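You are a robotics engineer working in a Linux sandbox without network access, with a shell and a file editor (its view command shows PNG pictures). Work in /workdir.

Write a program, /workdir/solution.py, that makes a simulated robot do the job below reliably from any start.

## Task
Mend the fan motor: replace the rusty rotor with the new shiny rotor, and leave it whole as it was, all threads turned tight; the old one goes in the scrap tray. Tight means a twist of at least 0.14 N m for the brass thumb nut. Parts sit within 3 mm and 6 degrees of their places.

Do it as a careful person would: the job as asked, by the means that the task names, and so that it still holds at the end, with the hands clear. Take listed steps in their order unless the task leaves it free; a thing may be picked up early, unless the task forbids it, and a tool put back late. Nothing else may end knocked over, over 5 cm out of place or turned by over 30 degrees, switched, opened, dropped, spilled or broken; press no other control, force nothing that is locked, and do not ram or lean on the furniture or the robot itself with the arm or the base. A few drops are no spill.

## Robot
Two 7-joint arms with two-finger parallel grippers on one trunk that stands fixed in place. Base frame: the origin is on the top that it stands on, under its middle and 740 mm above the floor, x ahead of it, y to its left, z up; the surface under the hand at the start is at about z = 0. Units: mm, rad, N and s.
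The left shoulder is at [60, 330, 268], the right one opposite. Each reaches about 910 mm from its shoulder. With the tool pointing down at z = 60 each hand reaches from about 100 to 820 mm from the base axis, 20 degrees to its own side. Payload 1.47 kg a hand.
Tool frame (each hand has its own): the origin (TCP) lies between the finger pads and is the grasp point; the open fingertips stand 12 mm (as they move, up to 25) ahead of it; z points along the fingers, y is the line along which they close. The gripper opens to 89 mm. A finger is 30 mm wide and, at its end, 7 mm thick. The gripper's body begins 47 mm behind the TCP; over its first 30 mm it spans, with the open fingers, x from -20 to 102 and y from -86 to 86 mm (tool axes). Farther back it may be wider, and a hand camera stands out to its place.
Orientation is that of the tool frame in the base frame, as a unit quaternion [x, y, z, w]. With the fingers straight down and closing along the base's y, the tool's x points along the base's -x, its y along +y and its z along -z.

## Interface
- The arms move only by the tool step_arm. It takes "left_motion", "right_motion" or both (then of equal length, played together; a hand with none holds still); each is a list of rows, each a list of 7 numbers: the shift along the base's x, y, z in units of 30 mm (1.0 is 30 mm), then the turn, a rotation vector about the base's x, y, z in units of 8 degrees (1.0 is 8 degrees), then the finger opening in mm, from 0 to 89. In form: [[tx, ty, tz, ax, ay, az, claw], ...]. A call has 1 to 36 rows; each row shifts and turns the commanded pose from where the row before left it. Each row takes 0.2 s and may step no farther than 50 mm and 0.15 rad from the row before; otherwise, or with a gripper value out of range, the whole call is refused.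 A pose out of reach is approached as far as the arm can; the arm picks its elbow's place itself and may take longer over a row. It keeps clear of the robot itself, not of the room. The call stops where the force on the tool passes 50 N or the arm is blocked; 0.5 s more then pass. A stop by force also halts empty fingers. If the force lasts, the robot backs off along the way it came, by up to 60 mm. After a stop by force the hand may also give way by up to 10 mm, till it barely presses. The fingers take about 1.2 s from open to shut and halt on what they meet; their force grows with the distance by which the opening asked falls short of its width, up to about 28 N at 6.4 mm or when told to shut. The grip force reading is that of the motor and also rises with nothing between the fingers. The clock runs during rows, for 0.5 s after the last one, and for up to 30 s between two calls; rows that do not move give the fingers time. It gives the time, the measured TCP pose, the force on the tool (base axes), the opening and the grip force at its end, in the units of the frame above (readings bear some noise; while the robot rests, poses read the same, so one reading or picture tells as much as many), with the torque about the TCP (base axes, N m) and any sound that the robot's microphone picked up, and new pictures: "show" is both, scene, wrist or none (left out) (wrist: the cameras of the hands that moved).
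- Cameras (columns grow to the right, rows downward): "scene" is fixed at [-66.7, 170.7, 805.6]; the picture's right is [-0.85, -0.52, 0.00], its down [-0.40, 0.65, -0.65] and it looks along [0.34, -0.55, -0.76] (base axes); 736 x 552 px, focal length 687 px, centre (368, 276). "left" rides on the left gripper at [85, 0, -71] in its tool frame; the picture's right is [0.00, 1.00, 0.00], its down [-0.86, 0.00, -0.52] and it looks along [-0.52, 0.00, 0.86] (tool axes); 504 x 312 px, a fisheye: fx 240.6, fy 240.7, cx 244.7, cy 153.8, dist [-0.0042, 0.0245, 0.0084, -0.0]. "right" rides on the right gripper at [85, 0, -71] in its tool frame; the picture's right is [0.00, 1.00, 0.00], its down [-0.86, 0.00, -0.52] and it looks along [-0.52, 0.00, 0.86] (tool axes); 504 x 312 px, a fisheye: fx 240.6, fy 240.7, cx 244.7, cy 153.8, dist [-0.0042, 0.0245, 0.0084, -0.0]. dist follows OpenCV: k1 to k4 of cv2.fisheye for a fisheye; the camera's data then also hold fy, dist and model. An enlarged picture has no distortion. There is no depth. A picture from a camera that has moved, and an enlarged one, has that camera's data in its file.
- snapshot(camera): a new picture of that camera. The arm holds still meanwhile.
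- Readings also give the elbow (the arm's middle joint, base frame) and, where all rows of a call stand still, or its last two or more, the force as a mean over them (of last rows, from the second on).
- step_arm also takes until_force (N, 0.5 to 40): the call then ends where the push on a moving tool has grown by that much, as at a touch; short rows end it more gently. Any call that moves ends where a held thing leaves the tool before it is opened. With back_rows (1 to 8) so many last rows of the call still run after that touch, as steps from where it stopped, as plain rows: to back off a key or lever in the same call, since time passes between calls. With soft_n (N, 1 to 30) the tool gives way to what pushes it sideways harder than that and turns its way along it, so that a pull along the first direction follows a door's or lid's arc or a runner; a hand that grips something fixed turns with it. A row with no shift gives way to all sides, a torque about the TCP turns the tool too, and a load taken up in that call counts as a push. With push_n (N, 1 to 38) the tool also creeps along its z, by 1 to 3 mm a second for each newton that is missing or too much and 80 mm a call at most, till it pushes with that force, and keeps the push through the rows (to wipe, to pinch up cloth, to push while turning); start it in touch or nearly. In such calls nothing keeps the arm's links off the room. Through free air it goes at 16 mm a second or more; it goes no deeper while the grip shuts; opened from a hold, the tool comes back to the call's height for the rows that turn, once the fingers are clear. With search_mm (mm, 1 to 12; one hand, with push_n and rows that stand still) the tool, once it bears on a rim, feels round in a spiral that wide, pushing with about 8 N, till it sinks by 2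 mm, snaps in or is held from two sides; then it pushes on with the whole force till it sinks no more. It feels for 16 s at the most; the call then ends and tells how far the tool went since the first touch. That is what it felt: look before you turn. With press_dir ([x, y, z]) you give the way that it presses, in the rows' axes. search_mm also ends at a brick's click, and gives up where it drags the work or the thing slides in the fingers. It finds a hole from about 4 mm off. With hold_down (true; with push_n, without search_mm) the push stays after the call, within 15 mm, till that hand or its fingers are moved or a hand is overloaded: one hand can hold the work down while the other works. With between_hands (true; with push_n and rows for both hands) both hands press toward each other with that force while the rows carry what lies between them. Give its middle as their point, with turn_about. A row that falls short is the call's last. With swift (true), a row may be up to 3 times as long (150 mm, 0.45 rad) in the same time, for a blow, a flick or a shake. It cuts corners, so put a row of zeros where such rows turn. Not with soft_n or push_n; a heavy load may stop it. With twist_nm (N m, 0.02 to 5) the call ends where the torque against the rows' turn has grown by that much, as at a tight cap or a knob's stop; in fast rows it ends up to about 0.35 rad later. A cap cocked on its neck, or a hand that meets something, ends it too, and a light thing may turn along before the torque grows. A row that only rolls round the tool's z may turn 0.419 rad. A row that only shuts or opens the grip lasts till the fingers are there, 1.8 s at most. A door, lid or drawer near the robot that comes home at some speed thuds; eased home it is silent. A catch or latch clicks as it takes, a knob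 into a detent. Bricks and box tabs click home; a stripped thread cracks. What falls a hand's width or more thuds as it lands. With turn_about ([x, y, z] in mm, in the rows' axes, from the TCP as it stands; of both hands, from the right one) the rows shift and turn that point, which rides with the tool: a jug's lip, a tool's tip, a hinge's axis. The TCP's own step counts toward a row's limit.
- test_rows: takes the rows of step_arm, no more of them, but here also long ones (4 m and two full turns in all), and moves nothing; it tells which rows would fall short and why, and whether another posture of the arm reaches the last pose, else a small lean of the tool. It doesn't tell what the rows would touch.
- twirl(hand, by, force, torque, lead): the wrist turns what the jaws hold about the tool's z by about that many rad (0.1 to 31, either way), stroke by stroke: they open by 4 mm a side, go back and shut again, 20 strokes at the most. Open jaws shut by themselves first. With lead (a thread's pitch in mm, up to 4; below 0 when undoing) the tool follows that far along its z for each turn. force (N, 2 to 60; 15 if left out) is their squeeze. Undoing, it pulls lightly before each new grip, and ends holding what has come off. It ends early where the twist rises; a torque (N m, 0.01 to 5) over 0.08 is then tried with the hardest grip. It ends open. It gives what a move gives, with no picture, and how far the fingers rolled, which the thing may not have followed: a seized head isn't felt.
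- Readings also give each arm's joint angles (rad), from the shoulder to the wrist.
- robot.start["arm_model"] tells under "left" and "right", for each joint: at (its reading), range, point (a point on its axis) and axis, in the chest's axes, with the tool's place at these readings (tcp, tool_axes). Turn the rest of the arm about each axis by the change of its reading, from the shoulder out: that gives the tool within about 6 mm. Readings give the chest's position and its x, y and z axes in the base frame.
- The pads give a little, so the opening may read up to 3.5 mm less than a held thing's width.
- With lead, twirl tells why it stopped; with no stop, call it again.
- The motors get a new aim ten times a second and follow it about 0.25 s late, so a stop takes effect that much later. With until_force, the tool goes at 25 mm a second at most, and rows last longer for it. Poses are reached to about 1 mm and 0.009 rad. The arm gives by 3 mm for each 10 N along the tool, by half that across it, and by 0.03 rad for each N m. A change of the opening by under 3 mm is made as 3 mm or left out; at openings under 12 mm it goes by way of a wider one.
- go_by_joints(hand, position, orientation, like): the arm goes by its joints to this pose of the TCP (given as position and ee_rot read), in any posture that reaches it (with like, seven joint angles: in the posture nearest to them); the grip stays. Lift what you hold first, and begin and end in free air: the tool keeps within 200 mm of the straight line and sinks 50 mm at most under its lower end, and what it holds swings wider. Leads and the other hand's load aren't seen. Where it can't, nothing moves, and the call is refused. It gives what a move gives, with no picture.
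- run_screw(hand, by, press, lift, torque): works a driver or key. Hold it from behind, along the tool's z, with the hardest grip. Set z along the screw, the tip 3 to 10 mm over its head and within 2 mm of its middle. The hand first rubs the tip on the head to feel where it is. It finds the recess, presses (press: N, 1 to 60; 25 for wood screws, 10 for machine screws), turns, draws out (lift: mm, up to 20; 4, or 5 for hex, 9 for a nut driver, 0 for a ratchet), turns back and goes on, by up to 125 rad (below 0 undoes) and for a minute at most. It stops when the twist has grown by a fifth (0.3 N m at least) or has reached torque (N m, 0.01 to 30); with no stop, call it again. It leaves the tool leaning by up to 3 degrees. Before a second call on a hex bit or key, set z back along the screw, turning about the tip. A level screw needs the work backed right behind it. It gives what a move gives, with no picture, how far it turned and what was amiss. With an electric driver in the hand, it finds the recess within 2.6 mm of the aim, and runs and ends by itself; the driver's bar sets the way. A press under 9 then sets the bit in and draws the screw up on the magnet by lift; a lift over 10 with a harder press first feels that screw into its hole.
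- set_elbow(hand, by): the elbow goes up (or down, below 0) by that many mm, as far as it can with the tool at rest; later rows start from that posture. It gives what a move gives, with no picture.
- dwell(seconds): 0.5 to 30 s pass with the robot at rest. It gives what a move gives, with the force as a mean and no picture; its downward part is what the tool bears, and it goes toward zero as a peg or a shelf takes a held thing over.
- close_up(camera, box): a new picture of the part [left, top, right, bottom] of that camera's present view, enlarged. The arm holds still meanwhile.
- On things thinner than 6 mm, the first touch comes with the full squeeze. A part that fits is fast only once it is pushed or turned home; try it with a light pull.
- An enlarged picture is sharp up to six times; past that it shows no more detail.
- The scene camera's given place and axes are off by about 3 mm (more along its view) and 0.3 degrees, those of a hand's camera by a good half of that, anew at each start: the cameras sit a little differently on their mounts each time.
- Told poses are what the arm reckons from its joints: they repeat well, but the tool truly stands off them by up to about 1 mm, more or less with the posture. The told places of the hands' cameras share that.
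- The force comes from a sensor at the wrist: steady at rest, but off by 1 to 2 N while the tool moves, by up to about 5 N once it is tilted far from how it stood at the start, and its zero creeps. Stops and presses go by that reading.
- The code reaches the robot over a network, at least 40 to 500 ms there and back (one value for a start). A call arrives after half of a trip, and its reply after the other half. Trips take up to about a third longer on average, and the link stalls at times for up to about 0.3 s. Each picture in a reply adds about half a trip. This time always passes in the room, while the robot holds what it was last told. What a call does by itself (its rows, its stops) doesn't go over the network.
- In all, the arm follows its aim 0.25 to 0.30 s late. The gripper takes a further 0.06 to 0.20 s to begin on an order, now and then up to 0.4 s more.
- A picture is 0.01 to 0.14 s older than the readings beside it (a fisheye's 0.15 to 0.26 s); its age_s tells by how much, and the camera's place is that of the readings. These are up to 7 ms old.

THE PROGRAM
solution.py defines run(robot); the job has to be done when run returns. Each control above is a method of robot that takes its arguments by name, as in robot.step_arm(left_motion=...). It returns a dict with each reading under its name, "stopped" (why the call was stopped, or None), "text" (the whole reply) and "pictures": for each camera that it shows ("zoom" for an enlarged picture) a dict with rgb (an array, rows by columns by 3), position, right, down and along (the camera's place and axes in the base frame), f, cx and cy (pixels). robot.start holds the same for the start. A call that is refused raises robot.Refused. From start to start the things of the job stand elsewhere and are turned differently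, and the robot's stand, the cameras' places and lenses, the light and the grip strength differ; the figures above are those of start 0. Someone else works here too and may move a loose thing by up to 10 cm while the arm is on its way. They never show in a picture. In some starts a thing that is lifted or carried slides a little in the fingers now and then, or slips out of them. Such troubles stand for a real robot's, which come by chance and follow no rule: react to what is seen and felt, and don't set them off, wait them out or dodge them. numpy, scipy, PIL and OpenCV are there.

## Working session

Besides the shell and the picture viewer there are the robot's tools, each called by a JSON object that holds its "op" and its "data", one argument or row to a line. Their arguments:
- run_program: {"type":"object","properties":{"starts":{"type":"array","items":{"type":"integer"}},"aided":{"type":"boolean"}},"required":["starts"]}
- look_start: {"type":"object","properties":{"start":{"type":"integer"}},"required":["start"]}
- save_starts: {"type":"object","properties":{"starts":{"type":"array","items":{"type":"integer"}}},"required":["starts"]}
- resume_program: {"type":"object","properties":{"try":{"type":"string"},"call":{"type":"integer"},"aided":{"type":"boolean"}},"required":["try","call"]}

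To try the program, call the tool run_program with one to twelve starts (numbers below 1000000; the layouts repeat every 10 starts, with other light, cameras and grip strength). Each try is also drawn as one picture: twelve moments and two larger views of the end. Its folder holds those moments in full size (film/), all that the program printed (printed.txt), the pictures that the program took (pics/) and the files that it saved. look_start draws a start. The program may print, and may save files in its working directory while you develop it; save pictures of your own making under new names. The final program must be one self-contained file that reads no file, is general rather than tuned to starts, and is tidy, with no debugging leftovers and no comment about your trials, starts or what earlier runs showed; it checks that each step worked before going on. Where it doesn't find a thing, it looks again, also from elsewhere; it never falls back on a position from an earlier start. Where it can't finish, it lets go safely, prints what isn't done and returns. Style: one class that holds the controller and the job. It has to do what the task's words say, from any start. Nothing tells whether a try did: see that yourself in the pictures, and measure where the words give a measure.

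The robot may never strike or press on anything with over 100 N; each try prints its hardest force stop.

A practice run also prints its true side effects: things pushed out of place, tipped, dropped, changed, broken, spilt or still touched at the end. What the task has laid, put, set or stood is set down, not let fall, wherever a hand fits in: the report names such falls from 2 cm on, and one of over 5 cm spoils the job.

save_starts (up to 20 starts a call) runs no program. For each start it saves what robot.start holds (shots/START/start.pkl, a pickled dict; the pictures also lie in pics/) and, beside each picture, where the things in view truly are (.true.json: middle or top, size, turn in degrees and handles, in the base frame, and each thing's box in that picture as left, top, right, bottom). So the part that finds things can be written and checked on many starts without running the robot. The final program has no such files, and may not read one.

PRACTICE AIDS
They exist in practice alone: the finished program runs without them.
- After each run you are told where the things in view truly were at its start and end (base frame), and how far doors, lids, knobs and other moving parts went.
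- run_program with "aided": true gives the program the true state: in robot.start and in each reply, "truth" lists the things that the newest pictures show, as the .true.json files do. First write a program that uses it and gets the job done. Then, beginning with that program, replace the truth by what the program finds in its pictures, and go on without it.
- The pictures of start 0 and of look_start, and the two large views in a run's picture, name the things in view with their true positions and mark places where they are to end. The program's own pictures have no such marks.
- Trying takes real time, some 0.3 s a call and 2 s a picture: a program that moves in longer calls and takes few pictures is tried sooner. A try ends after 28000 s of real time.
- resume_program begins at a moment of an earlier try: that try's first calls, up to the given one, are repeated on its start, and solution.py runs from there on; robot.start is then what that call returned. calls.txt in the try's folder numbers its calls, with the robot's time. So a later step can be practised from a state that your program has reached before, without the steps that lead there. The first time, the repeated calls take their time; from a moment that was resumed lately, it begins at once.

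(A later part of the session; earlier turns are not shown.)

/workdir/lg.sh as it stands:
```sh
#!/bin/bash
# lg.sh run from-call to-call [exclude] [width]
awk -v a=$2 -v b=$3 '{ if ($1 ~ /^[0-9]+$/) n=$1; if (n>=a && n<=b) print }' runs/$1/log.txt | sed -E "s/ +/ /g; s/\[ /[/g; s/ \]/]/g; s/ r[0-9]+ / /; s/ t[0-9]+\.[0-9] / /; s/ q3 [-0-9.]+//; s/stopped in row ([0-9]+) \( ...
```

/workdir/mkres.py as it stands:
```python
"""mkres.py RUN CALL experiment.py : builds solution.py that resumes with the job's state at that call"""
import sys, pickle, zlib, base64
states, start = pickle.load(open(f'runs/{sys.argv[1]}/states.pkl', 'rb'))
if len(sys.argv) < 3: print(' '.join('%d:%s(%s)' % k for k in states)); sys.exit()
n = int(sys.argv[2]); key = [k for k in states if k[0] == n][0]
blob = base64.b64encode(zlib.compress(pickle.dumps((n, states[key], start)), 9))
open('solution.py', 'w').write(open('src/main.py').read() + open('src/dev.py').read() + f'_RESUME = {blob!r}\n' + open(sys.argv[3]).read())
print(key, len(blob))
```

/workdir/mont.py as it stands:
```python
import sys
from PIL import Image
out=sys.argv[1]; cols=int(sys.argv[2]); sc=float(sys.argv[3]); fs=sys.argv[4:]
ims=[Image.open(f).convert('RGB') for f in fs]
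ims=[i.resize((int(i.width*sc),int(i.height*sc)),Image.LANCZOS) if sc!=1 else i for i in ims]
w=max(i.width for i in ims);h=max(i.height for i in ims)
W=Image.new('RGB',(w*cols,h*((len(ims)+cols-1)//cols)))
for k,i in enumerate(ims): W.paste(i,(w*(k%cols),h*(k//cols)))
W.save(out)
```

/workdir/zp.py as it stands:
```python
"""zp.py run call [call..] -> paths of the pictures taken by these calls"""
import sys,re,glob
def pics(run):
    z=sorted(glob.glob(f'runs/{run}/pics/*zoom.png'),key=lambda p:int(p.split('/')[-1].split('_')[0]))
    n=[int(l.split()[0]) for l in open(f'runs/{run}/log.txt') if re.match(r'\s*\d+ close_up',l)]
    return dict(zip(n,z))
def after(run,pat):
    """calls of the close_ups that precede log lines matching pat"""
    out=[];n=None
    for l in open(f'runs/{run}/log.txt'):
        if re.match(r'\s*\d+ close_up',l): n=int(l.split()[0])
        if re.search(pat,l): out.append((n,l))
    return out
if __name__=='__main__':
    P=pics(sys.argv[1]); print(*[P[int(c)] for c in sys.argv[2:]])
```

{"op": "run_program", "data": {
  "starts": [41,45,61,63,64,67,70,72,75,76,78,79],
  "aided": true
}}

```text
start 41: the program ran to its end; ended at 723 s after 354 calls; force stops 0; side effects: none; picture: runs/018_start41/film.png
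truly, at the start (base frame, mm): fan motor body middle [189.0, -61.0, 63.0], turned -91.0 degrees; shiny rotor middle [203.0, 101.0, 75.0], turned -85.0 degrees; motor end cover middle [189.0, -61.0, 111.0], turned -91.0 degrees; brass thumb nut middle [191.0, -13.0, 122.0], turned -91.0 degrees; brass thumb nut middle [188.0, -109.0, 122.0], turned -91.0 degrees; rusty rotor middle [189.0, -61.0, 103.0], turned -91.0 degrees; scrap tray top [250.0, -376.0, 4.0], turned -84.0 degrees; fan motor leaflet middle [422.0, -18.0, 133.0], turned -80.0 degrees; scrap tray middle [250.0, -376.0, 16.0], turned -84.0 degrees; motor parts rest middle [143.0, 151.0, 15.0], turned -85.0 degrees
truly, at the end (base frame, mm): fan motor body middle [189.0, -63.0, 63.0], turned -91.0 degrees; shiny rotor middle [189.0, -63.0, 103.0], turned -108.0 degrees; motor end cover middle [189.0, -63.0, 111.0], turned -91.0 degrees; brass thumb nut middle [190.0, -15.0, 123.0], turned -33.0 degrees; brass thumb nut middle [188.0, -111.0, 123.0], turned -64.0 degrees; rusty rotor middle [251.0, -365.0, 26.0], turned -173.0 degrees; scrap tray top [250.0, -376.0, 4.0], turned -84.0 degrees; fan motor leaflet middle [422.0, -18.0, 133.0], turned -80.0 degrees; motor parts rest middle [143.0, 151.0, 15.0], turned -85.0 degrees; blue work t-shirt middle [436.0, 358.0, 43.0], its own corners (two of the hem, then the upper outer ends) [[560.0, 302.0, 2.0], [442.0, 360.0, 1.0], [454.0, 491.0, 1.0], [456.0, 247.0, 1.0]], the middle of its top edge [316.0, 379.0, 4.0], 14% lying open
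calls 354 t 722.9 real 1472

start 45: the program ran to its end; ended at 672 s after 364 calls; force stops 0; side effects: none; picture: runs/018_start45/film.png
truly, at the start (base frame, mm): fan motor body middle [210.0, -261.0, 63.0], turned -92.0 degrees; shiny rotor middle [257.0, -70.0, 75.0], turned -70.0 degrees; motor end cover middle [210.0, -261.0, 111.0], turned -92.0 degrees; brass thumb nut middle [212.0, -213.0, 122.0], turned -92.0 degrees; brass thumb nut middle [209.0, -309.0, 122.0], turned -92.0 degrees; rusty rotor middle [210.0, -261.0, 103.0], turned -92.0 degrees; scrap tray top [253.0, -564.0, 4.0], turned -86.0 degrees; fan motor leaflet middle [485.0, -229.0, 133.0], turned -87.0 degrees; blue work t-shirt middle [443.0, 166.0, 43.0], its own corners (two of the hem, then the upper outer ends) [[568.0, 113.0, 2.0], [449.0, 169.0, 1.0], [458.0, 300.0, 1.0], [466.0, 56.0, 1.0]], the middle of its top edge [323.0, 185.0, 4.0], 14% lying open; motor parts rest middle [186.0, -37.0, 15.0], turned -70.0 degrees; scrap tray middle [253.0, -564.0, 16.0], turned -86.0 degrees
truly, at the end (base frame, mm): fan motor body middle [210.0, -261.0, 63.0], turned -92.0 degrees; shiny rotor middle [210.0, -261.0, 103.0], turned -99.0 degrees; motor end cover middle [209.0, -261.0, 111.0], turned -92.0 degrees; brass thumb nut middle [212.0, -213.0, 123.0], turned 73.0 degrees; brass thumb nut middle [208.0, -309.0, 123.0], turned -145.0 degrees; rusty rotor middle [251.0, -550.0, 26.0], turned -176.0 degrees; scrap tray top [253.0, -564.0, 4.0], turned -86.0 degrees; motor parts rest middle [186.0, -37.0, 15.0], turned -70.0 degrees; fan motor leaflet middle [485.0, -229.0, 133.0], turned -87.0 degrees; blue work t-shirt middle [443.0, 166.0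, 43.0], its own corners (two of the hem, then the upper outer ends) [[568.0, 113.0, 2.0], [449.0, 169.0, 1.0], [458.0, 300.0, 1.0], [466.0, 56.0, 1.0]], the middle of its top edge [323.0, 185.0, 4.0], 14% lying open; scrap tray middle [253.0, -564.0, 16.0], turned -86.0 degrees
calls 364 t 671.8 real 1388

start 61: the program ran to its end; ended at 696 s after 366 calls; force stops 0; side effects: none; picture: runs/018_start61/film.png
truly, at the start (base frame, mm): fan motor body middle [189.0, -61.0, 63.0], turned -91.0 degrees; shiny rotor middle [203.0, 101.0, 75.0], turned -85.0 degrees; motor end cover middle [189.0, -61.0, 111.0], turned -91.0 degrees; brass thumb nut middle [191.0, -13.0, 122.0], turned -91.0 degrees; brass thumb nut middle [188.0, -109.0, 122.0], turned -91.0 degrees; rusty rotor middle [189.0, -61.0, 103.0], turned -91.0 degrees; scrap tray top [250.0, -376.0, 4.0], turned -84.0 degrees; fan motor leaflet middle [422.0, -18.0, 133.0], turned -80.0 degrees; scrap tray middle [250.0, -376.0, 16.0], turned -84.0 degrees; motor parts rest middle [143.0, 151.0, 15.0], turned -85.0 degrees
truly, at the end (base frame, mm): fan motor body middle [189.0, -61.0, 63.0], turned -91.0 degrees; shiny rotor middle [189.0, -61.0, 103.0], turned -121.0 degrees; motor end cover middle [189.0, -61.0, 111.0], turned -92.0 degrees; brass thumb nut middle [190.0, -13.0, 123.0], turned -23.0 degrees; brass thumb nut middle [188.0, -109.0, 123.0], turned -51.0 degrees; rusty rotor middle [252.0, -363.0, 26.0], turned -173.0 degrees; scrap tray top [250.0, -376.0, 4.0], turned -84.0 degrees; fan motor leaflet middle [422.0, -18.0, 133.0], turned -80.0 degrees; motor parts rest middle [143.0, 150.0, 15.0], turned -85.0 degrees; blue work t-shirt middle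 [436.0, 358.0, 43.0], its own corners (two of the hem, then the upper outer ends) [[560.0, 302.0, 2.0], [442.0, 360.0, 1.0], [454.0, 491.0, 1.0], [456.0, 247.0, 1.0]], the middle of its top edge [316.0, 379.0, 4.0], 14% lying open
calls 366 t 695.4 real 1441

start 63: the program ran to its end; ended at 730 s after 372 calls; force stops 0; side effects: none; picture: runs/018_start63/film.png
truly, at the start (base frame, mm): fan motor body middle [185.0, -146.0, 63.0], turned -70.0 degrees; shiny rotor middle [251.0, 100.0, 75.0], turned -87.0 degrees; motor end cover middle [185.0, -146.0, 111.0], turned -70.0 degrees; brass thumb nut middle [168.0, -101.0, 122.0], turned -70.0 degrees; brass thumb nut middle [201.0, -191.0, 122.0], turned -70.0 degrees; rusty rotor middle [185.0, -146.0, 103.0], turned -70.0 degrees; scrap tray top [192.0, -399.0, 4.0], turned -89.0 degrees; fan motor leaflet middle [430.0, -140.0, 133.0], turned -96.0 degrees; scrap tray middle [192.0, -399.0, 16.0], turned -89.0 degrees; motor parts rest middle [192.0, 152.0, 15.0], turned -87.0 degrees
truly, at the end (base frame, mm): fan motor body middle [184.0, -146.0, 63.0], turned -70.0 degrees; shiny rotor middle [184.0, -146.0, 103.0], turned -97.0 degrees; motor end cover middle [185.0, -147.0, 111.0], turned -70.0 degrees; brass thumb nut middle [168.0, -101.0, 123.0], turned 67.0 degrees; brass thumb nut middle [201.0, -192.0, 123.0], turned -148.0 degrees; rusty rotor middle [192.0, -413.0, 26.0], turned -179.0 degrees; scrap tray top [192.0, -399.0, 4.0], turned -89.0 degrees; fan motor leaflet middle [430.0, -140.0, 133.0], turned -96.0 degrees; motor parts rest middle [192.0, 152.0, 15.0], turned -87.0 degrees; scrap tray middle [192.0, -399.0, 16.0], turned -89.0 degrees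; blue work t-shirt middle [481.0, 287.0, 43.0], its own corners (two of the hem, then the upper outer ends) [[596.0, 214.0, 2.0], [487.0, 289.0, 1.0], [518.0, 417.0, 1.0], [485.0, 175.0, 1.0]], the middle of its top edge [366.0, 325.0, 4.0], 14% lying open
calls 372 t 730.2 real 1467

start 64: the program ran to its end; ended at 390 s after 228 calls; force stops 0; side effects: none; picture: runs/018_start64/film.png
truly, at the start (base frame, mm): fan motor body middle [219.0, 93.0, 63.0], turned -84.0 degrees; shiny rotor middle [286.0, 328.0, 75.0], turned -94.0 degrees; motor end cover middle [219.0, 93.0, 111.0], turned -84.0 degrees; brass thumb nut middle [214.0, 141.0, 122.0], turned -84.0 degrees; brass thumb nut middle [225.0, 45.0, 122.0], turned -84.0 degrees; rusty rotor middle [219.0, 93.0, 103.0], turned -84.0 degrees; scrap tray top [186.0, -169.0, 4.0], turned -93.0 degrees; fan motor leaflet middle [451.0, 85.0, 133.0], turned -94.0 degrees; motor parts rest middle [235.0, 387.0, 15.0], turned -94.0 degrees; blue work t-shirt middle [518.0, 467.0, 43.0], its own corners (two of the hem, then the upper outer ends) [[629.0, 387.0, 2.0], [525.0, 468.0, 1.0], [562.0, 594.0, 1.0], [516.0, 355.0, 1.0]], the middle of its top edge [405.0, 511.0, 4.0], 14% lying open; scrap tray middle [186.0, -169.0, 16.0], turned -93.0 degrees
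truly, at the end (base frame, mm): fan motor body middle [220.0, 93.0, 63.0], turned -84.0 degrees; shiny rotor middle [220.0, 94.0, 103.0], turned 73.0 degrees; nylon spacer middle [161.0, 626.0, 8.0], turned 5.0 degrees; motor end cover middle [280.0, 580.0, 21.0], turned 25.0 degrees; brass thumb nut middle [200.0, 659.0, 8.0], turned -26.0 degrees; brass thumb nut middle [340.0, 670.0, 8.0], turned -41.0 degrees; rusty rotor middle [184.0, -156.0, 26.0], turned 176.0 degrees; scrap tray top [186.0, -169.0, 4.0], turned -93.0 degrees; motor parts rest middle [235.0, 387.0, 15.0], turned -94.0 degrees; fan motor leaflet middle [451.0, 85.0, 133.0], turned -94.0 degrees
the spacer slipped out of the fingers
Stopped: the arm cannot get to a place. Not done: fit the spacer, fit the cover, screw on the second nut, screw on the first nut
calls 225 t 390.4 real 760

start 67: the program ran to its end; ended at 709 s after 376 calls; force stops 0; side effects: none; picture: runs/018_start67/film.png
truly, at the start (base frame, mm): fan motor body middle [205.0, -322.0, 63.0], turned -78.0 degrees; shiny rotor middle [229.0, -110.0, 75.0], turned -87.0 degrees; motor end cover middle [205.0, -322.0, 111.0], turned -78.0 degrees; brass thumb nut middle [194.0, -275.0, 122.0], turned -78.0 degrees; brass thumb nut middle [215.0, -368.0, 122.0], turned -78.0 degrees; rusty rotor middle [205.0, -322.0, 103.0], turned -78.0 degrees; scrap tray top [202.0, -551.0, 4.0], turned -66.0 degrees; scrap tray middle [202.0, -551.0, 16.0], turned -66.0 degrees; blue work t-shirt middle [473.0, 119.0, 43.0], its own corners (two of the hem, then the upper outer ends) [[592.0, 53.0, 2.0], [479.0, 121.0, 1.0], [501.0, 250.0, 1.0], [484.0, 7.0, 1.0]], the middle of its top edge [355.0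, 150.0, 4.0], 14% lying open; motor parts rest middle [171.0, -57.0, 15.0], turned -87.0 degrees; fan motor leaflet middle [470.0, -298.0, 133.0], turned -73.0 degrees
truly, at the end (base frame, mm): fan motor body middle [204.0, -322.0, 63.0], turned -78.0 degrees; shiny rotor middle [204.0, -322.0, 103.0], turned -151.0 degrees; motor end cover middle [204.0, -322.0, 111.0], turned -77.0 degrees; brass thumb nut middle [194.0, -275.0, 123.0], turned -147.0 degrees; brass thumb nut middle [214.0, -369.0, 123.0], turned -165.0 degrees; rusty rotor middle [207.0, -562.0, 26.0], turned -157.0 degrees; scrap tray top [202.0, -551.0, 4.0], turned -66.0 degrees; fan motor leaflet middle [470.0, -298.0, 133.0], turned -73.0 degrees; motor parts rest middle [171.0, -57.0, 15.0], turned -87.0 degrees; scrap tray middle [202.0, -551.0, 16.0], turned -66.0 degrees; blue work t-shirt middle [473.0, 119.0, 43.0], its own corners (two of the hem, then the upper outer ends) [[592.0, 53.0, 2.0], [479.0, 121.0, 1.0], [501.0, 250.0, 1.0], [484.0, 7.0, 1.0]], the middle of its top edge [355.0, 150.0, 4.0], 14% lying open
calls 376 t 708.6 real 1435

start 70: the program ran to its end; ended at 656 s after 368 calls; force stops 0; side effects: none; picture: runs/018_start70/film.png
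truly, at the start (base frame, mm): fan motor body middle [207.0, -288.0, 63.0], turned -92.0 degrees; shiny rotor middle [272.0, -86.0, 75.0], turned -88.0 degrees; motor end cover middle [207.0, -288.0, 111.0], turned -92.0 degrees; brass thumb nut middle [209.0, -241.0, 122.0], turned -92.0 degrees; brass thumb nut middle [206.0, -336.0, 122.0], turned -92.0 degrees; rusty rotor middle [207.0, -288.0, 103.0], turned -92.0 degrees; scrap tray top [231.0, -563.0, 4.0], turned -109.0 degrees; scrap tray middle [231.0, -563.0, 16.0], turned -109.0 degrees; motor parts rest middle [215.0, -34.0, 15.0], turned -88.0 degrees; blue work t-shirt middle [464.0, 145.0, 43.0], its own corners (two of the hem, then the upper outer ends) [[587.0, 86.0, 2.0], [471.0, 148.0, 1.0], [486.0, 278.0, 1.0], [481.0, 35.0, 1.0]], the middle of its top edge [345.0, 170.0, 4.0], 14% lying open; fan motor leaflet middle [473.0, -287.0, 133.0], turned -84.0 degrees
truly, at the end (base frame, mm): fan motor body middle [207.0, -288.0, 63.0], turned -92.0 degrees; shiny rotor middle [207.0, -289.0, 103.0], turned 135.0 degrees; motor end cover middle [207.0, -288.0, 111.0], turned -92.0 degrees; brass thumb nut middle [209.0, -241.0, 123.0], turned -122.0 degrees; brass thumb nut middle [206.0, -336.0, 123.0], turned 169.0 degrees; rusty rotor middle [238.0, -543.0, 26.0], turned 161.0 degrees; scrap tray top [231.0, -563.0, 4.0], turned -109.0 degrees; fan motor leaflet middle [473.0, -287.0, 133.0], turned -84.0 degrees; motor parts rest middle [215.0, -34.0, 15.0], turned -88.0 degrees; scrap tray middle [231.0, -563.0, 16.0], turned -109.0 degrees; blue work t-shirt middle [464.0, 145.0, 43.0], its own corners (two of the hem, then the upper outer ends) [[587.0, 86.0, 2.0], [471.0, 148.0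, 1.0], [486.0, 278.0, 1.0], [481.0, 35.0, 1.0]], the middle of its top edge [345.0, 170.0, 4.0], 14% lying open
calls 368 t 656.3 real 1446

start 72: the program ran to its end; ended at 731 s after 368 calls; force stops 0; side effects: none; picture: runs/018_start72/film.png
truly, at the start (base frame, mm): fan motor body middle [261.0, -282.0, 63.0], turned -86.0 degrees; shiny rotor middle [268.0, -54.0, 75.0], turned -76.0 degrees; motor end cover middle [261.0, -282.0, 111.0], turned -86.0 degrees; brass thumb nut middle [258.0, -234.0, 122.0], turned -86.0 degrees; brass thumb nut middle [265.0, -329.0, 122.0], turned -86.0 degrees; rusty rotor middle [261.0, -282.0, 103.0], turned -86.0 degrees; scrap tray top [269.0, -518.0, 4.0], turned -81.0 degrees; fan motor leaflet middle [465.0, -230.0, 133.0], turned -82.0 degrees; blue work t-shirt middle [457.0, 137.0, 43.0], its own corners (two of the hem, then the upper outer ends) [[582.0, 82.0, 2.0], [463.0, 140.0, 1.0], [474.0, 271.0, 1.0], [478.0, 27.0, 1.0]], the middle of its top edge [338.0, 157.0, 4.0], 14% lying open; scrap tray middle [269.0, -518.0, 16.0], turned -81.0 degrees; motor parts rest middle [201.0, -15.0, 15.0], turned -76.0 degrees
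truly, at the end (base frame, mm): fan motor body middle [261.0, -282.0, 63.0], turned -86.0 degrees; shiny rotor middle [261.0, -282.0, 103.0], turned 124.0 degrees; motor end cover middle [261.0, -282.0, 111.0], turned -86.0 degrees; brass thumb nut middle [258.0, -234.0, 123.0], turned -96.0 degrees; brass thumb nut middle [264.0, -330.0, 123.0], turned 100.0 degrees; rusty rotor middle [267.0, -505.0, 26.0], turned -171.0 degrees; scrap tray top [269.0, -518.0, 4.0], turned -81.0 degrees; fan motor leaflet middle [465.0, -230.0, 133.0], turned -82.0 degrees; motor parts rest middle [201.0, -15.0, 15.0], turned -76.0 degrees; scrap tray middle [269.0, -518.0, 16.0], turned -81.0 degrees; blue work t-shirt middle [457.0, 137.0, 43.0], its own corners (two of the hem, then the upper outer ends) [[582.0, 82.0, 2.0], [463.0, 140.0, 1.0], [474.0, 271.0, 1.0], [478.0, 27.0, 1.0]], the middle of its top edge [338.0, 157.0, 4.0], 14% lying open
calls 368 t 730.8 real 1516

start 75: the program ran to its end; ended at 730 s after 362 calls; force stops 0; side effects: none; picture: runs/018_start75/film.png
truly, at the start (base frame, mm): fan motor body middle [210.0, -261.0, 63.0], turned -92.0 degrees; shiny rotor middle [257.0, -70.0, 75.0], turned -70.0 degrees; motor end cover middle [210.0, -261.0, 111.0], turned -92.0 degrees; brass thumb nut middle [212.0, -213.0, 122.0], turned -92.0 degrees; brass thumb nut middle [209.0, -309.0, 122.0], turned -92.0 degrees; rusty rotor middle [210.0, -261.0, 103.0], turned -92.0 degrees; scrap tray top [253.0, -564.0, 4.0], turned -86.0 degrees; scrap tray middle [253.0, -564.0, 16.0], turned -86.0 degrees; fan motor leaflet middle [485.0, -229.0, 133.0], turned -87.0 degrees; blue work t-shirt middle [443.0, 166.0, 43.0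], its own corners (two of the hem, then the upper outer ends) [[568.0, 113.0, 2.0], [449.0, 169.0, 1.0], [458.0, 300.0, 1.0], [466.0, 56.0, 1.0]], the middle of its top edge [323.0, 185.0, 4.0], 14% lying open; motor parts rest middle [186.0, -37.0, 15.0], turned -70.0 degrees
truly, at the end (base frame, mm): fan motor body middle [210.0, -260.0, 63.0], turned -92.0 degrees; shiny rotor middle [210.0, -260.0, 103.0], turned -103.0 degrees; motor end cover middle [210.0, -260.0, 111.0], turned -92.0 degrees; brass thumb nut middle [211.0, -212.0, 123.0], turned 66.0 degrees; brass thumb nut middle [208.0, -308.0, 123.0], turned -157.0 degrees; rusty rotor middle [251.0, -549.0, 26.0], turned -176.0 degrees; scrap tray top [253.0, -564.0, 4.0], turned -86.0 degrees; motor parts rest middle [186.0, -37.0, 15.0], turned -70.0 degrees; fan motor leaflet middle [485.0, -229.0, 133.0], turned -87.0 degrees; blue work t-shirt middle [443.0, 166.0, 43.0], its own corners (two of the hem, then the upper outer ends) [[568.0, 113.0, 2.0], [449.0, 169.0, 1.0], [458.0, 300.0, 1.0], [466.0, 56.0, 1.0]], the middle of its top edge [323.0, 185.0, 4.0], 14% lying open; scrap tray middle [253.0, -564.0, 16.0], turned -86.0 degrees
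calls 362 t 729.8 real 1467

start 76: the program ran to its end; ended at 767 s after 377 calls; force stops 0; side effects: none; picture: runs/018_start76/film.png
truly, at the start (base frame, mm): fan motor body middle [252.0, -264.0, 63.0], turned -78.0 degrees; shiny rotor middle [240.0, -85.0, 75.0], turned -90.0 degrees; motor end cover middle [252.0, -264.0, 111.0], turned -78.0 degrees; brass thumb nut middle [242.0, -217.0, 122.0], turned -78.0 degrees; brass thumb nut middle [262.0, -311.0, 122.0], turned -78.0 degrees; rusty rotor middle [252.0, -264.0, 103.0], turned -78.0 degrees; scrap tray top [281.0, -554.0, 4.0], turned -91.0 degrees; fan motor leaflet middle [456.0, -293.0, 133.0], turned -88.0 degrees; blue work t-shirt middle [462.0, 152.0, 43.0], its own corners (two of the hem, then the upper outer ends) [[586.0, 96.0, 2.0], [468.0, 155.0, 1.0], [480.0, 285.0, 1.0], [482.0, 42.0, 1.0]], the middle of its top edge [343.0, 174.0, 4.0], 14% lying open; scrap tray middle [281.0, -554.0, 16.0], turned -91.0 degrees; motor parts rest middle [185.0, -30.0, 15.0], turned -90.0 degrees
truly, at the end (base frame, mm): fan motor body middle [252.0, -265.0, 63.0], turned -79.0 degrees; shiny rotor middle [252.0, -265.0, 103.0], turned -125.0 degrees; motor end cover middle [252.0, -264.0, 111.0], turned -79.0 degrees; brass thumb nut middle [243.0, -217.0, 123.0], turned -153.0 degrees; brass thumb nut middle [261.0, -312.0, 123.0], turned -105.0 degrees; rusty rotor middle [282.0, -540.0, 26.0], turned 179.0 degrees; scrap tray top [281.0, -554.0, 4.0], turned -91.0 degrees; fan motor leaflet middle [456.0, -293.0, 133.0], turned -88.0 degrees; motor parts rest middle [185.0, -30.0, 15.0], turned -90.0 degrees; blue work t-shirt middle [462.0, 152.0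, 43.0], its own corners (two of the hem, then the upper outer ends) [[586.0, 96.0, 2.0], [468.0, 155.0, 1.0], [480.0, 285.0, 1.0], [482.0, 42.0, 1.0]], the middle of its top edge [343.0, 174.0, 4.0], 14% lying open; scrap tray middle [281.0, -554.0, 16.0], turned -91.0 degrees
calls 377 t 766.6 real 1606

start 78: the program ran to its end; ended at 673 s after 362 calls; force stops 0; side effects: none; picture: runs/018_start78/film.png
truly, at the start (base frame, mm): fan motor body middle [232.0, -304.0, 63.0], turned -104.0 degrees; shiny rotor middle [263.0, -70.0, 75.0], turned -77.0 degrees; motor end cover middle [232.0, -304.0, 111.0], turned -104.0 degrees; brass thumb nut middle [243.0, -257.0, 122.0], turned -104.0 degrees; brass thumb nut middle [220.0, -350.0, 122.0], turned -104.0 degrees; rusty rotor middle [232.0, -304.0, 103.0], turned -104.0 degrees; scrap tray top [231.0, -517.0, 4.0], turned -87.0 degrees; fan motor leaflet middle [470.0, -291.0, 133.0], turned -81.0 degrees; blue work t-shirt middle [458.0, 139.0, 43.0], its own corners (two of the hem, then the upper outer ends) [[583.0, 84.0, 2.0], [464.0, 141.0, 1.0], [475.0, 272.0, 1.0], [480.0, 29.0, 1.0]], the middle of its top edge [338.0, 158.0, 4.0], 14% lying open; motor parts rest middle [197.0, -28.0, 15.0], turned -77.0 degrees; scrap tray middle [231.0, -517.0, 16.0], turned -87.0 degrees
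truly, at the end (base frame, mm): fan motor body middle [230.0, -305.0, 63.0], turned -103.0 degrees; shiny rotor middle [230.0, -305.0, 103.0], turned 149.0 degrees; motor end cover middle [230.0, -305.0, 111.0], turned -103.0 degrees; brass thumb nut middle [241.0, -258.0, 123.0], turned -178.0 degrees; brass thumb nut middle [220.0, -352.0, 123.0], turned 157.0 degrees; rusty rotor middle [229.0, -505.0, 26.0], turned -177.0 degrees; scrap tray top [231.0, -517.0, 4.0], turned -87.0 degrees; fan motor leaflet middle [470.0, -291.0, 133.0], turned -81.0 degrees; motor parts rest middle [197.0, -28.0, 15.0], turned -77.0 degrees; scrap tray middle [231.0, -517.0, 16.0], turned -87.0 degrees; blue work t-shirt middle [458.0, 139.0, 43.0], its own corners (two of the hem, then the upper outer ends) [[583.0, 84.0, 2.0], [464.0, 141.0, 1.0], [475.0, 272.0, 1.0], [480.0, 29.0, 1.0]], the middle of its top edge [338.0, 158.0, 4.0], 14% lying open
calls 362 t 673.1 real 1437

start 79: the program ran to its end; ended at 697 s after 361 calls; force stops 0; side effects: none; picture: runs/018_start79/film.png
truly, at the start (base frame, mm): fan motor body middle [226.0, 43.0, 63.0], turned -112.0 degrees; shiny rotor middle [277.0, 247.0, 75.0], turned -92.0 degrees; motor end cover middle [226.0, 43.0, 111.0], turned -112.0 degrees; brass thumb nut middle [245.0, 88.0, 122.0], turned -112.0 degrees; brass thumb nut middle [208.0, -1.0, 122.0], turned -112.0 degrees; rusty rotor middle [226.0, 43.0, 103.0], turned -112.0 degrees; scrap tray top [169.0, -186.0, 4.0], turned -90.0 degrees; fan motor leaflet middle [459.0, 43.0, 133.0], turned -99.0 degrees; motor parts rest middle [224.0, 305.0, 15.0], turned -92.0 degrees
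truly, at the end (base frame, mm): fan motor body middle [226.0, 43.0, 63.0], turned -112.0 degrees; shiny rotor middle [227.0, 43.0, 103.0], turned -86.0 degrees; motor end cover middle [227.0, 43.0, 111.0], turned -112.0 degrees; brass thumb nut middle [245.0, 88.0, 123.0], turned 170.0 degrees; brass thumb nut middle [208.0, -1.0, 123.0], turned 172.0 degrees; rusty rotor middle [168.0, -174.0, 26.0], turned -180.0 degrees; scrap tray top [169.0, -186.0, 4.0], turned -90.0 degrees; fan motor leaflet middle [459.0, 43.0, 133.0], turned -99.0 degrees; motor parts rest middle [224.0, 305.0, 15.0], turned -92.0 degrees; scrap tray middle [169.0, -186.0, 16.0], turned -90.0 degrees
calls 358 t 697.2 real 1469
```

```bash
cd /workdir; for r in $(ls runs | grep 018_); do ./ev.sh $r; done; ./lg.sh 018_start64 202 230 'close_up|search arr42' 260 | cut -c1-260
```

```text
018_start41 80:HOLD second nut [2.4, -0.0, 1.6] t0 | 85:HOLD second nut [3.0, -0.1, 0.4] t0 | 94:HOLD second nut [3.1, -0.7, 0.9] t1
018_start45 
018_start61 
018_start63 2:short
018_start64 1:short | 146:REFUSED | 158:REFUSED | 179:HOLD shiny rotor [-1.6, 0.1, 6.1] t1 | 203:SLIP spacer | 203:HOLD spacer [16.2, -4.9, 24.7] t90 | 208:sight-(spacer 12) | 217:sight-(spacer 12) | 220:sight-(spacer 12) | 223:REFUSED | 224:short
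018_start67 12:short | 202:sight-(spacer 5) | 206:sight-(spacer 12)
018_start70 263:spiral
018_start72 246:spiral
018_start75 
018_start76 276:spiral
018_start78 266:spiral
018_start79 2:short | 6:REFUSED | 139:REFUSED | 151:REFUSED | 253:spiral
 202 step2 [160.6 609.4 31.] yaw70.2/tilt0.2 F [0.2 0.5 0.3] T [-0.08 0.02 0.] op 15.2 28.3 
 T nylon spacer (160,609,8,34,0)
 -> close_on => True
 203 step1 [160.4 609.5 55.7] yaw70.3/tilt0.2 F [0.2 0.6 0.1] T [-0.1 0.04 -0.01] op 0.0 17.8 uf9 stopped in row 1 (left hand): the held thing left the tool; the commanded pose is now the measured one
 T nylon spacer (161,626,8,5,90)
== recover spacer
 204 step2 [160.4 609.5 55.7] yaw70.3/tilt0.2 F [0.3 0.6 0.] T [-0.1 0.04 -0.01] op 28.1 0.1 
 205 step9 [160.5 609.2 280.9] yaw70.3/tilt0.1 F [0.1 0.8 0.2] T [-0.12 0.02 0.] op 28.1 0.0 
== put_on spacer
== pick_up spacer
== locate spacer
 206 go_b [160.6 609.3 280.] yaw70.2 F [0.4 0.8 0.3] T [-0.13 0.05 0.] op 28.1 0.1 
== sight spacer 12
 -> search arr36 [160.4 609.5 0.] 12 => ([161.2 615.9 0.] yaw-137.5 0.16)
 -> fit arr36 [161.2 615.9 0.] yaw-137.5 => ([163.33 613.29 0.] yaw-137.5 [1.7 -1.55 3.75 0. 0. 0.] 0.06)
 -> sight => False
== visit_rest
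 209 go_b [236.4 386.2 279.7] yaw17.7/tilt0.4 F [0.5 0.7 0.1] T [-0.11 0.07 -0.01] op 28.1 0.1 
 -> fit arr36 [236.51 386.39 0.] yaw85.9 => ([236.58 386.38 0.] yaw85.8 [1.7 -1.55 3.75 0. 0. 0.] 0.97)
 212 go_b [160.2 610.2 279.7] yaw70.2/tilt0.2 F [0.1 0.6 0.1] T [-0.11 0.01 0.] op 28.1 0.0 
 -> search arr36 [160.4 609.5 5.] 130 => ([238.4 558.5 5.] yaw0.0 0.58)
 215 go_b [238.4 558.5 279.4] yaw51.8/tilt0.1 F [0.3 0.7 0.] T [-0.1 0.04 0.] op 28.1 0.0 
== sight spacer 12
 -> search arr36 [238.4 558.5 0.] 12 => ([236. 557.7 0.] yaw0.0 0.68)
 -> fit arr36 [236. 557.7 0.] yaw0.0 => ([236.27 557.98 0.] yaw0.0 [1.7 -1.55 3.75 0. 0. 0.] 0.44)
 -> sight => False
 -> search arr36 [160.4 609.5 5.] 130 => ([163.4 626. 5.] yaw0.0 0.52)
 218 go_b [163.4 626.1 279.8] yaw70.8/tilt0.2 F [0.3 0.5 0.2] T [-0.08 0.04 0.01] op 28.1 0.0 
== sight spacer 12
 -> search arr36 [163.4 626. 0.] 12 => ([161.8 625.2 0.] yaw0.0 0.39)
 -> fit arr36 [161.8 625.2 0.] yaw0.0 => ([162.25 625.36 0.] yaw0.0 [1.7 -1.55 3.75 0. 0. 0.] 0.28)
 -> sight => False
 221 go_b [236.1 386.4 279.5] yaw17.7/tilt0.3 F [0. 0.8 0.] T [-0.13 0. -0.01] op 28.1 0.1 
 -> search arr36 [236.58 386.38 5.] 130 => ([121.08 332.38 5.] yaw0.0 0.52)
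 REFUSED go_by_joints it found no way there; nothing moved
 224 step5 [144.8 343.9 279.4] yaw5.3/tilt0.4 F [0.3 0.6 0.1] T [-0.1 0.03 -0.01] op 28.1 0.0 left hand out of reach, approached as far as the arm can: row 5 (row 5: the arm would meet the robot's body; short by 25.0 mm and 0.052 rad)
== let_go
 225 step2 [144.4 343.3 279.4] yaw5.3/tilt0.4 F [0.4 0.8 0.] T [-0.13 0.05 -0.01] op 39.9 0.0 
```

```bash
cd /workdir; python mont.py tmp/m.png 3 1 $(python zp.py 018_start64 208 214 220); python mkres.py 018_start64; cat util.py; cat runs/018_start64/calls.txt | sed -n 200,210p | cut -c1-150
```

```text
24:take_off(first nut) 54:put_aside(first nut) 61:take_off(second nut) 90:put_aside(second nut) 97:take_off(cover) 107:put_aside(cover) 117:take_off(spacer) 127:put_aside(spacer) 137:scrap(rusty rotor) 163:put_on(shiny rotor) 163:pick_up(shiny rotor) 181:insert(shiny rotor) 190:put_on(spacer) 190:pick_up(spacer) 203:recover(spacer) 205:put_on(spacer) 205:pick_up(spacer)
import json, numpy as np, cv2
from PIL import Image
def load(path):
    c=json.load(open(path[:-4]+'.json'))
    c['rgb']=np.array(Image.open(path).convert('RGB'))
    for k in ('position','right','down','along'): c[k]=np.array(c[k],float)
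    return c
def draw(view,shape,place,rot,scale=2,found=None,im=None,col=(0,255,0)):
    if im is None: im=cv2.resize(view.cam['rgb'],None,fx=scale,fy=scale,interpolation=cv2.INTER_CUBIC).copy()
    p,n=view.outline(shape,place,rot)
    for u in view.project(place+p@rot.T): cv2.circle(im,tuple(((u*scale-.5)*16).astype(int).tolist()),20,col,-1,cv2.LINE_AA,4)
    return im
LAY={0:((207,-288,-92),(215,-34,-88),(272,-86),(231,-563,-109)),1:((189,-61,-91),(143,151,-85),(203,101),(250,-376,-84)),2:((261,-281,-86),(201,-15,-76),(268,-54),(269,-518,-81)),3:((185,-146,-70),(192,152,-87),(251,100),(192,-399,-89)),4:((219,93,-84),(235,387,-94),(286,328),(186,-169,-93)),5:((210,-261,-92),(186,-37,-70),(257,-70),(253,-564,-86)),6:((252,-264,-78),(185,-30,-90),(240,-85),(281,-554,-91)),7:((205,-322,-78),(171,-57,-87),(229,-110),(202,-551,-66)),8:((232,-304,-104),(197,-28,-77),(263,-70),(231,-517,-87)),9:((226,43,-112),(224,305,-92),(277,247),(169,-186,-90))}
def grid(ims,cols,out):
    w=max(i.shape[1] for i in ims);h=max(i.shape[0] for i in ims)
    W=np.zeros((h*((len(ims)+cols-1)//cols),w*cols,3),np.uint8)
    for k,i in enumerate(ims): W[h*(k//cols):h*(k//cols)+i.shape[0],w*(k%cols):w*(k%cols)+i.shape[1]]=i
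    Image.fromarray(W).save(out)
np.set_printoptions(precision=2,suppress=True,linewidth=200)
200 359.6 s step_arm
201 361.1 s step_arm
202 362.7 s step_arm
203 364.5 s step_arm
204 366.1 s step_arm
205 368.5 s step_arm
206 369.4 s go_by_joints
207 370.5 s dwell
208 370.5 s close_up
209 372.6 s go_by_joints
210 373.6 s dwell
```

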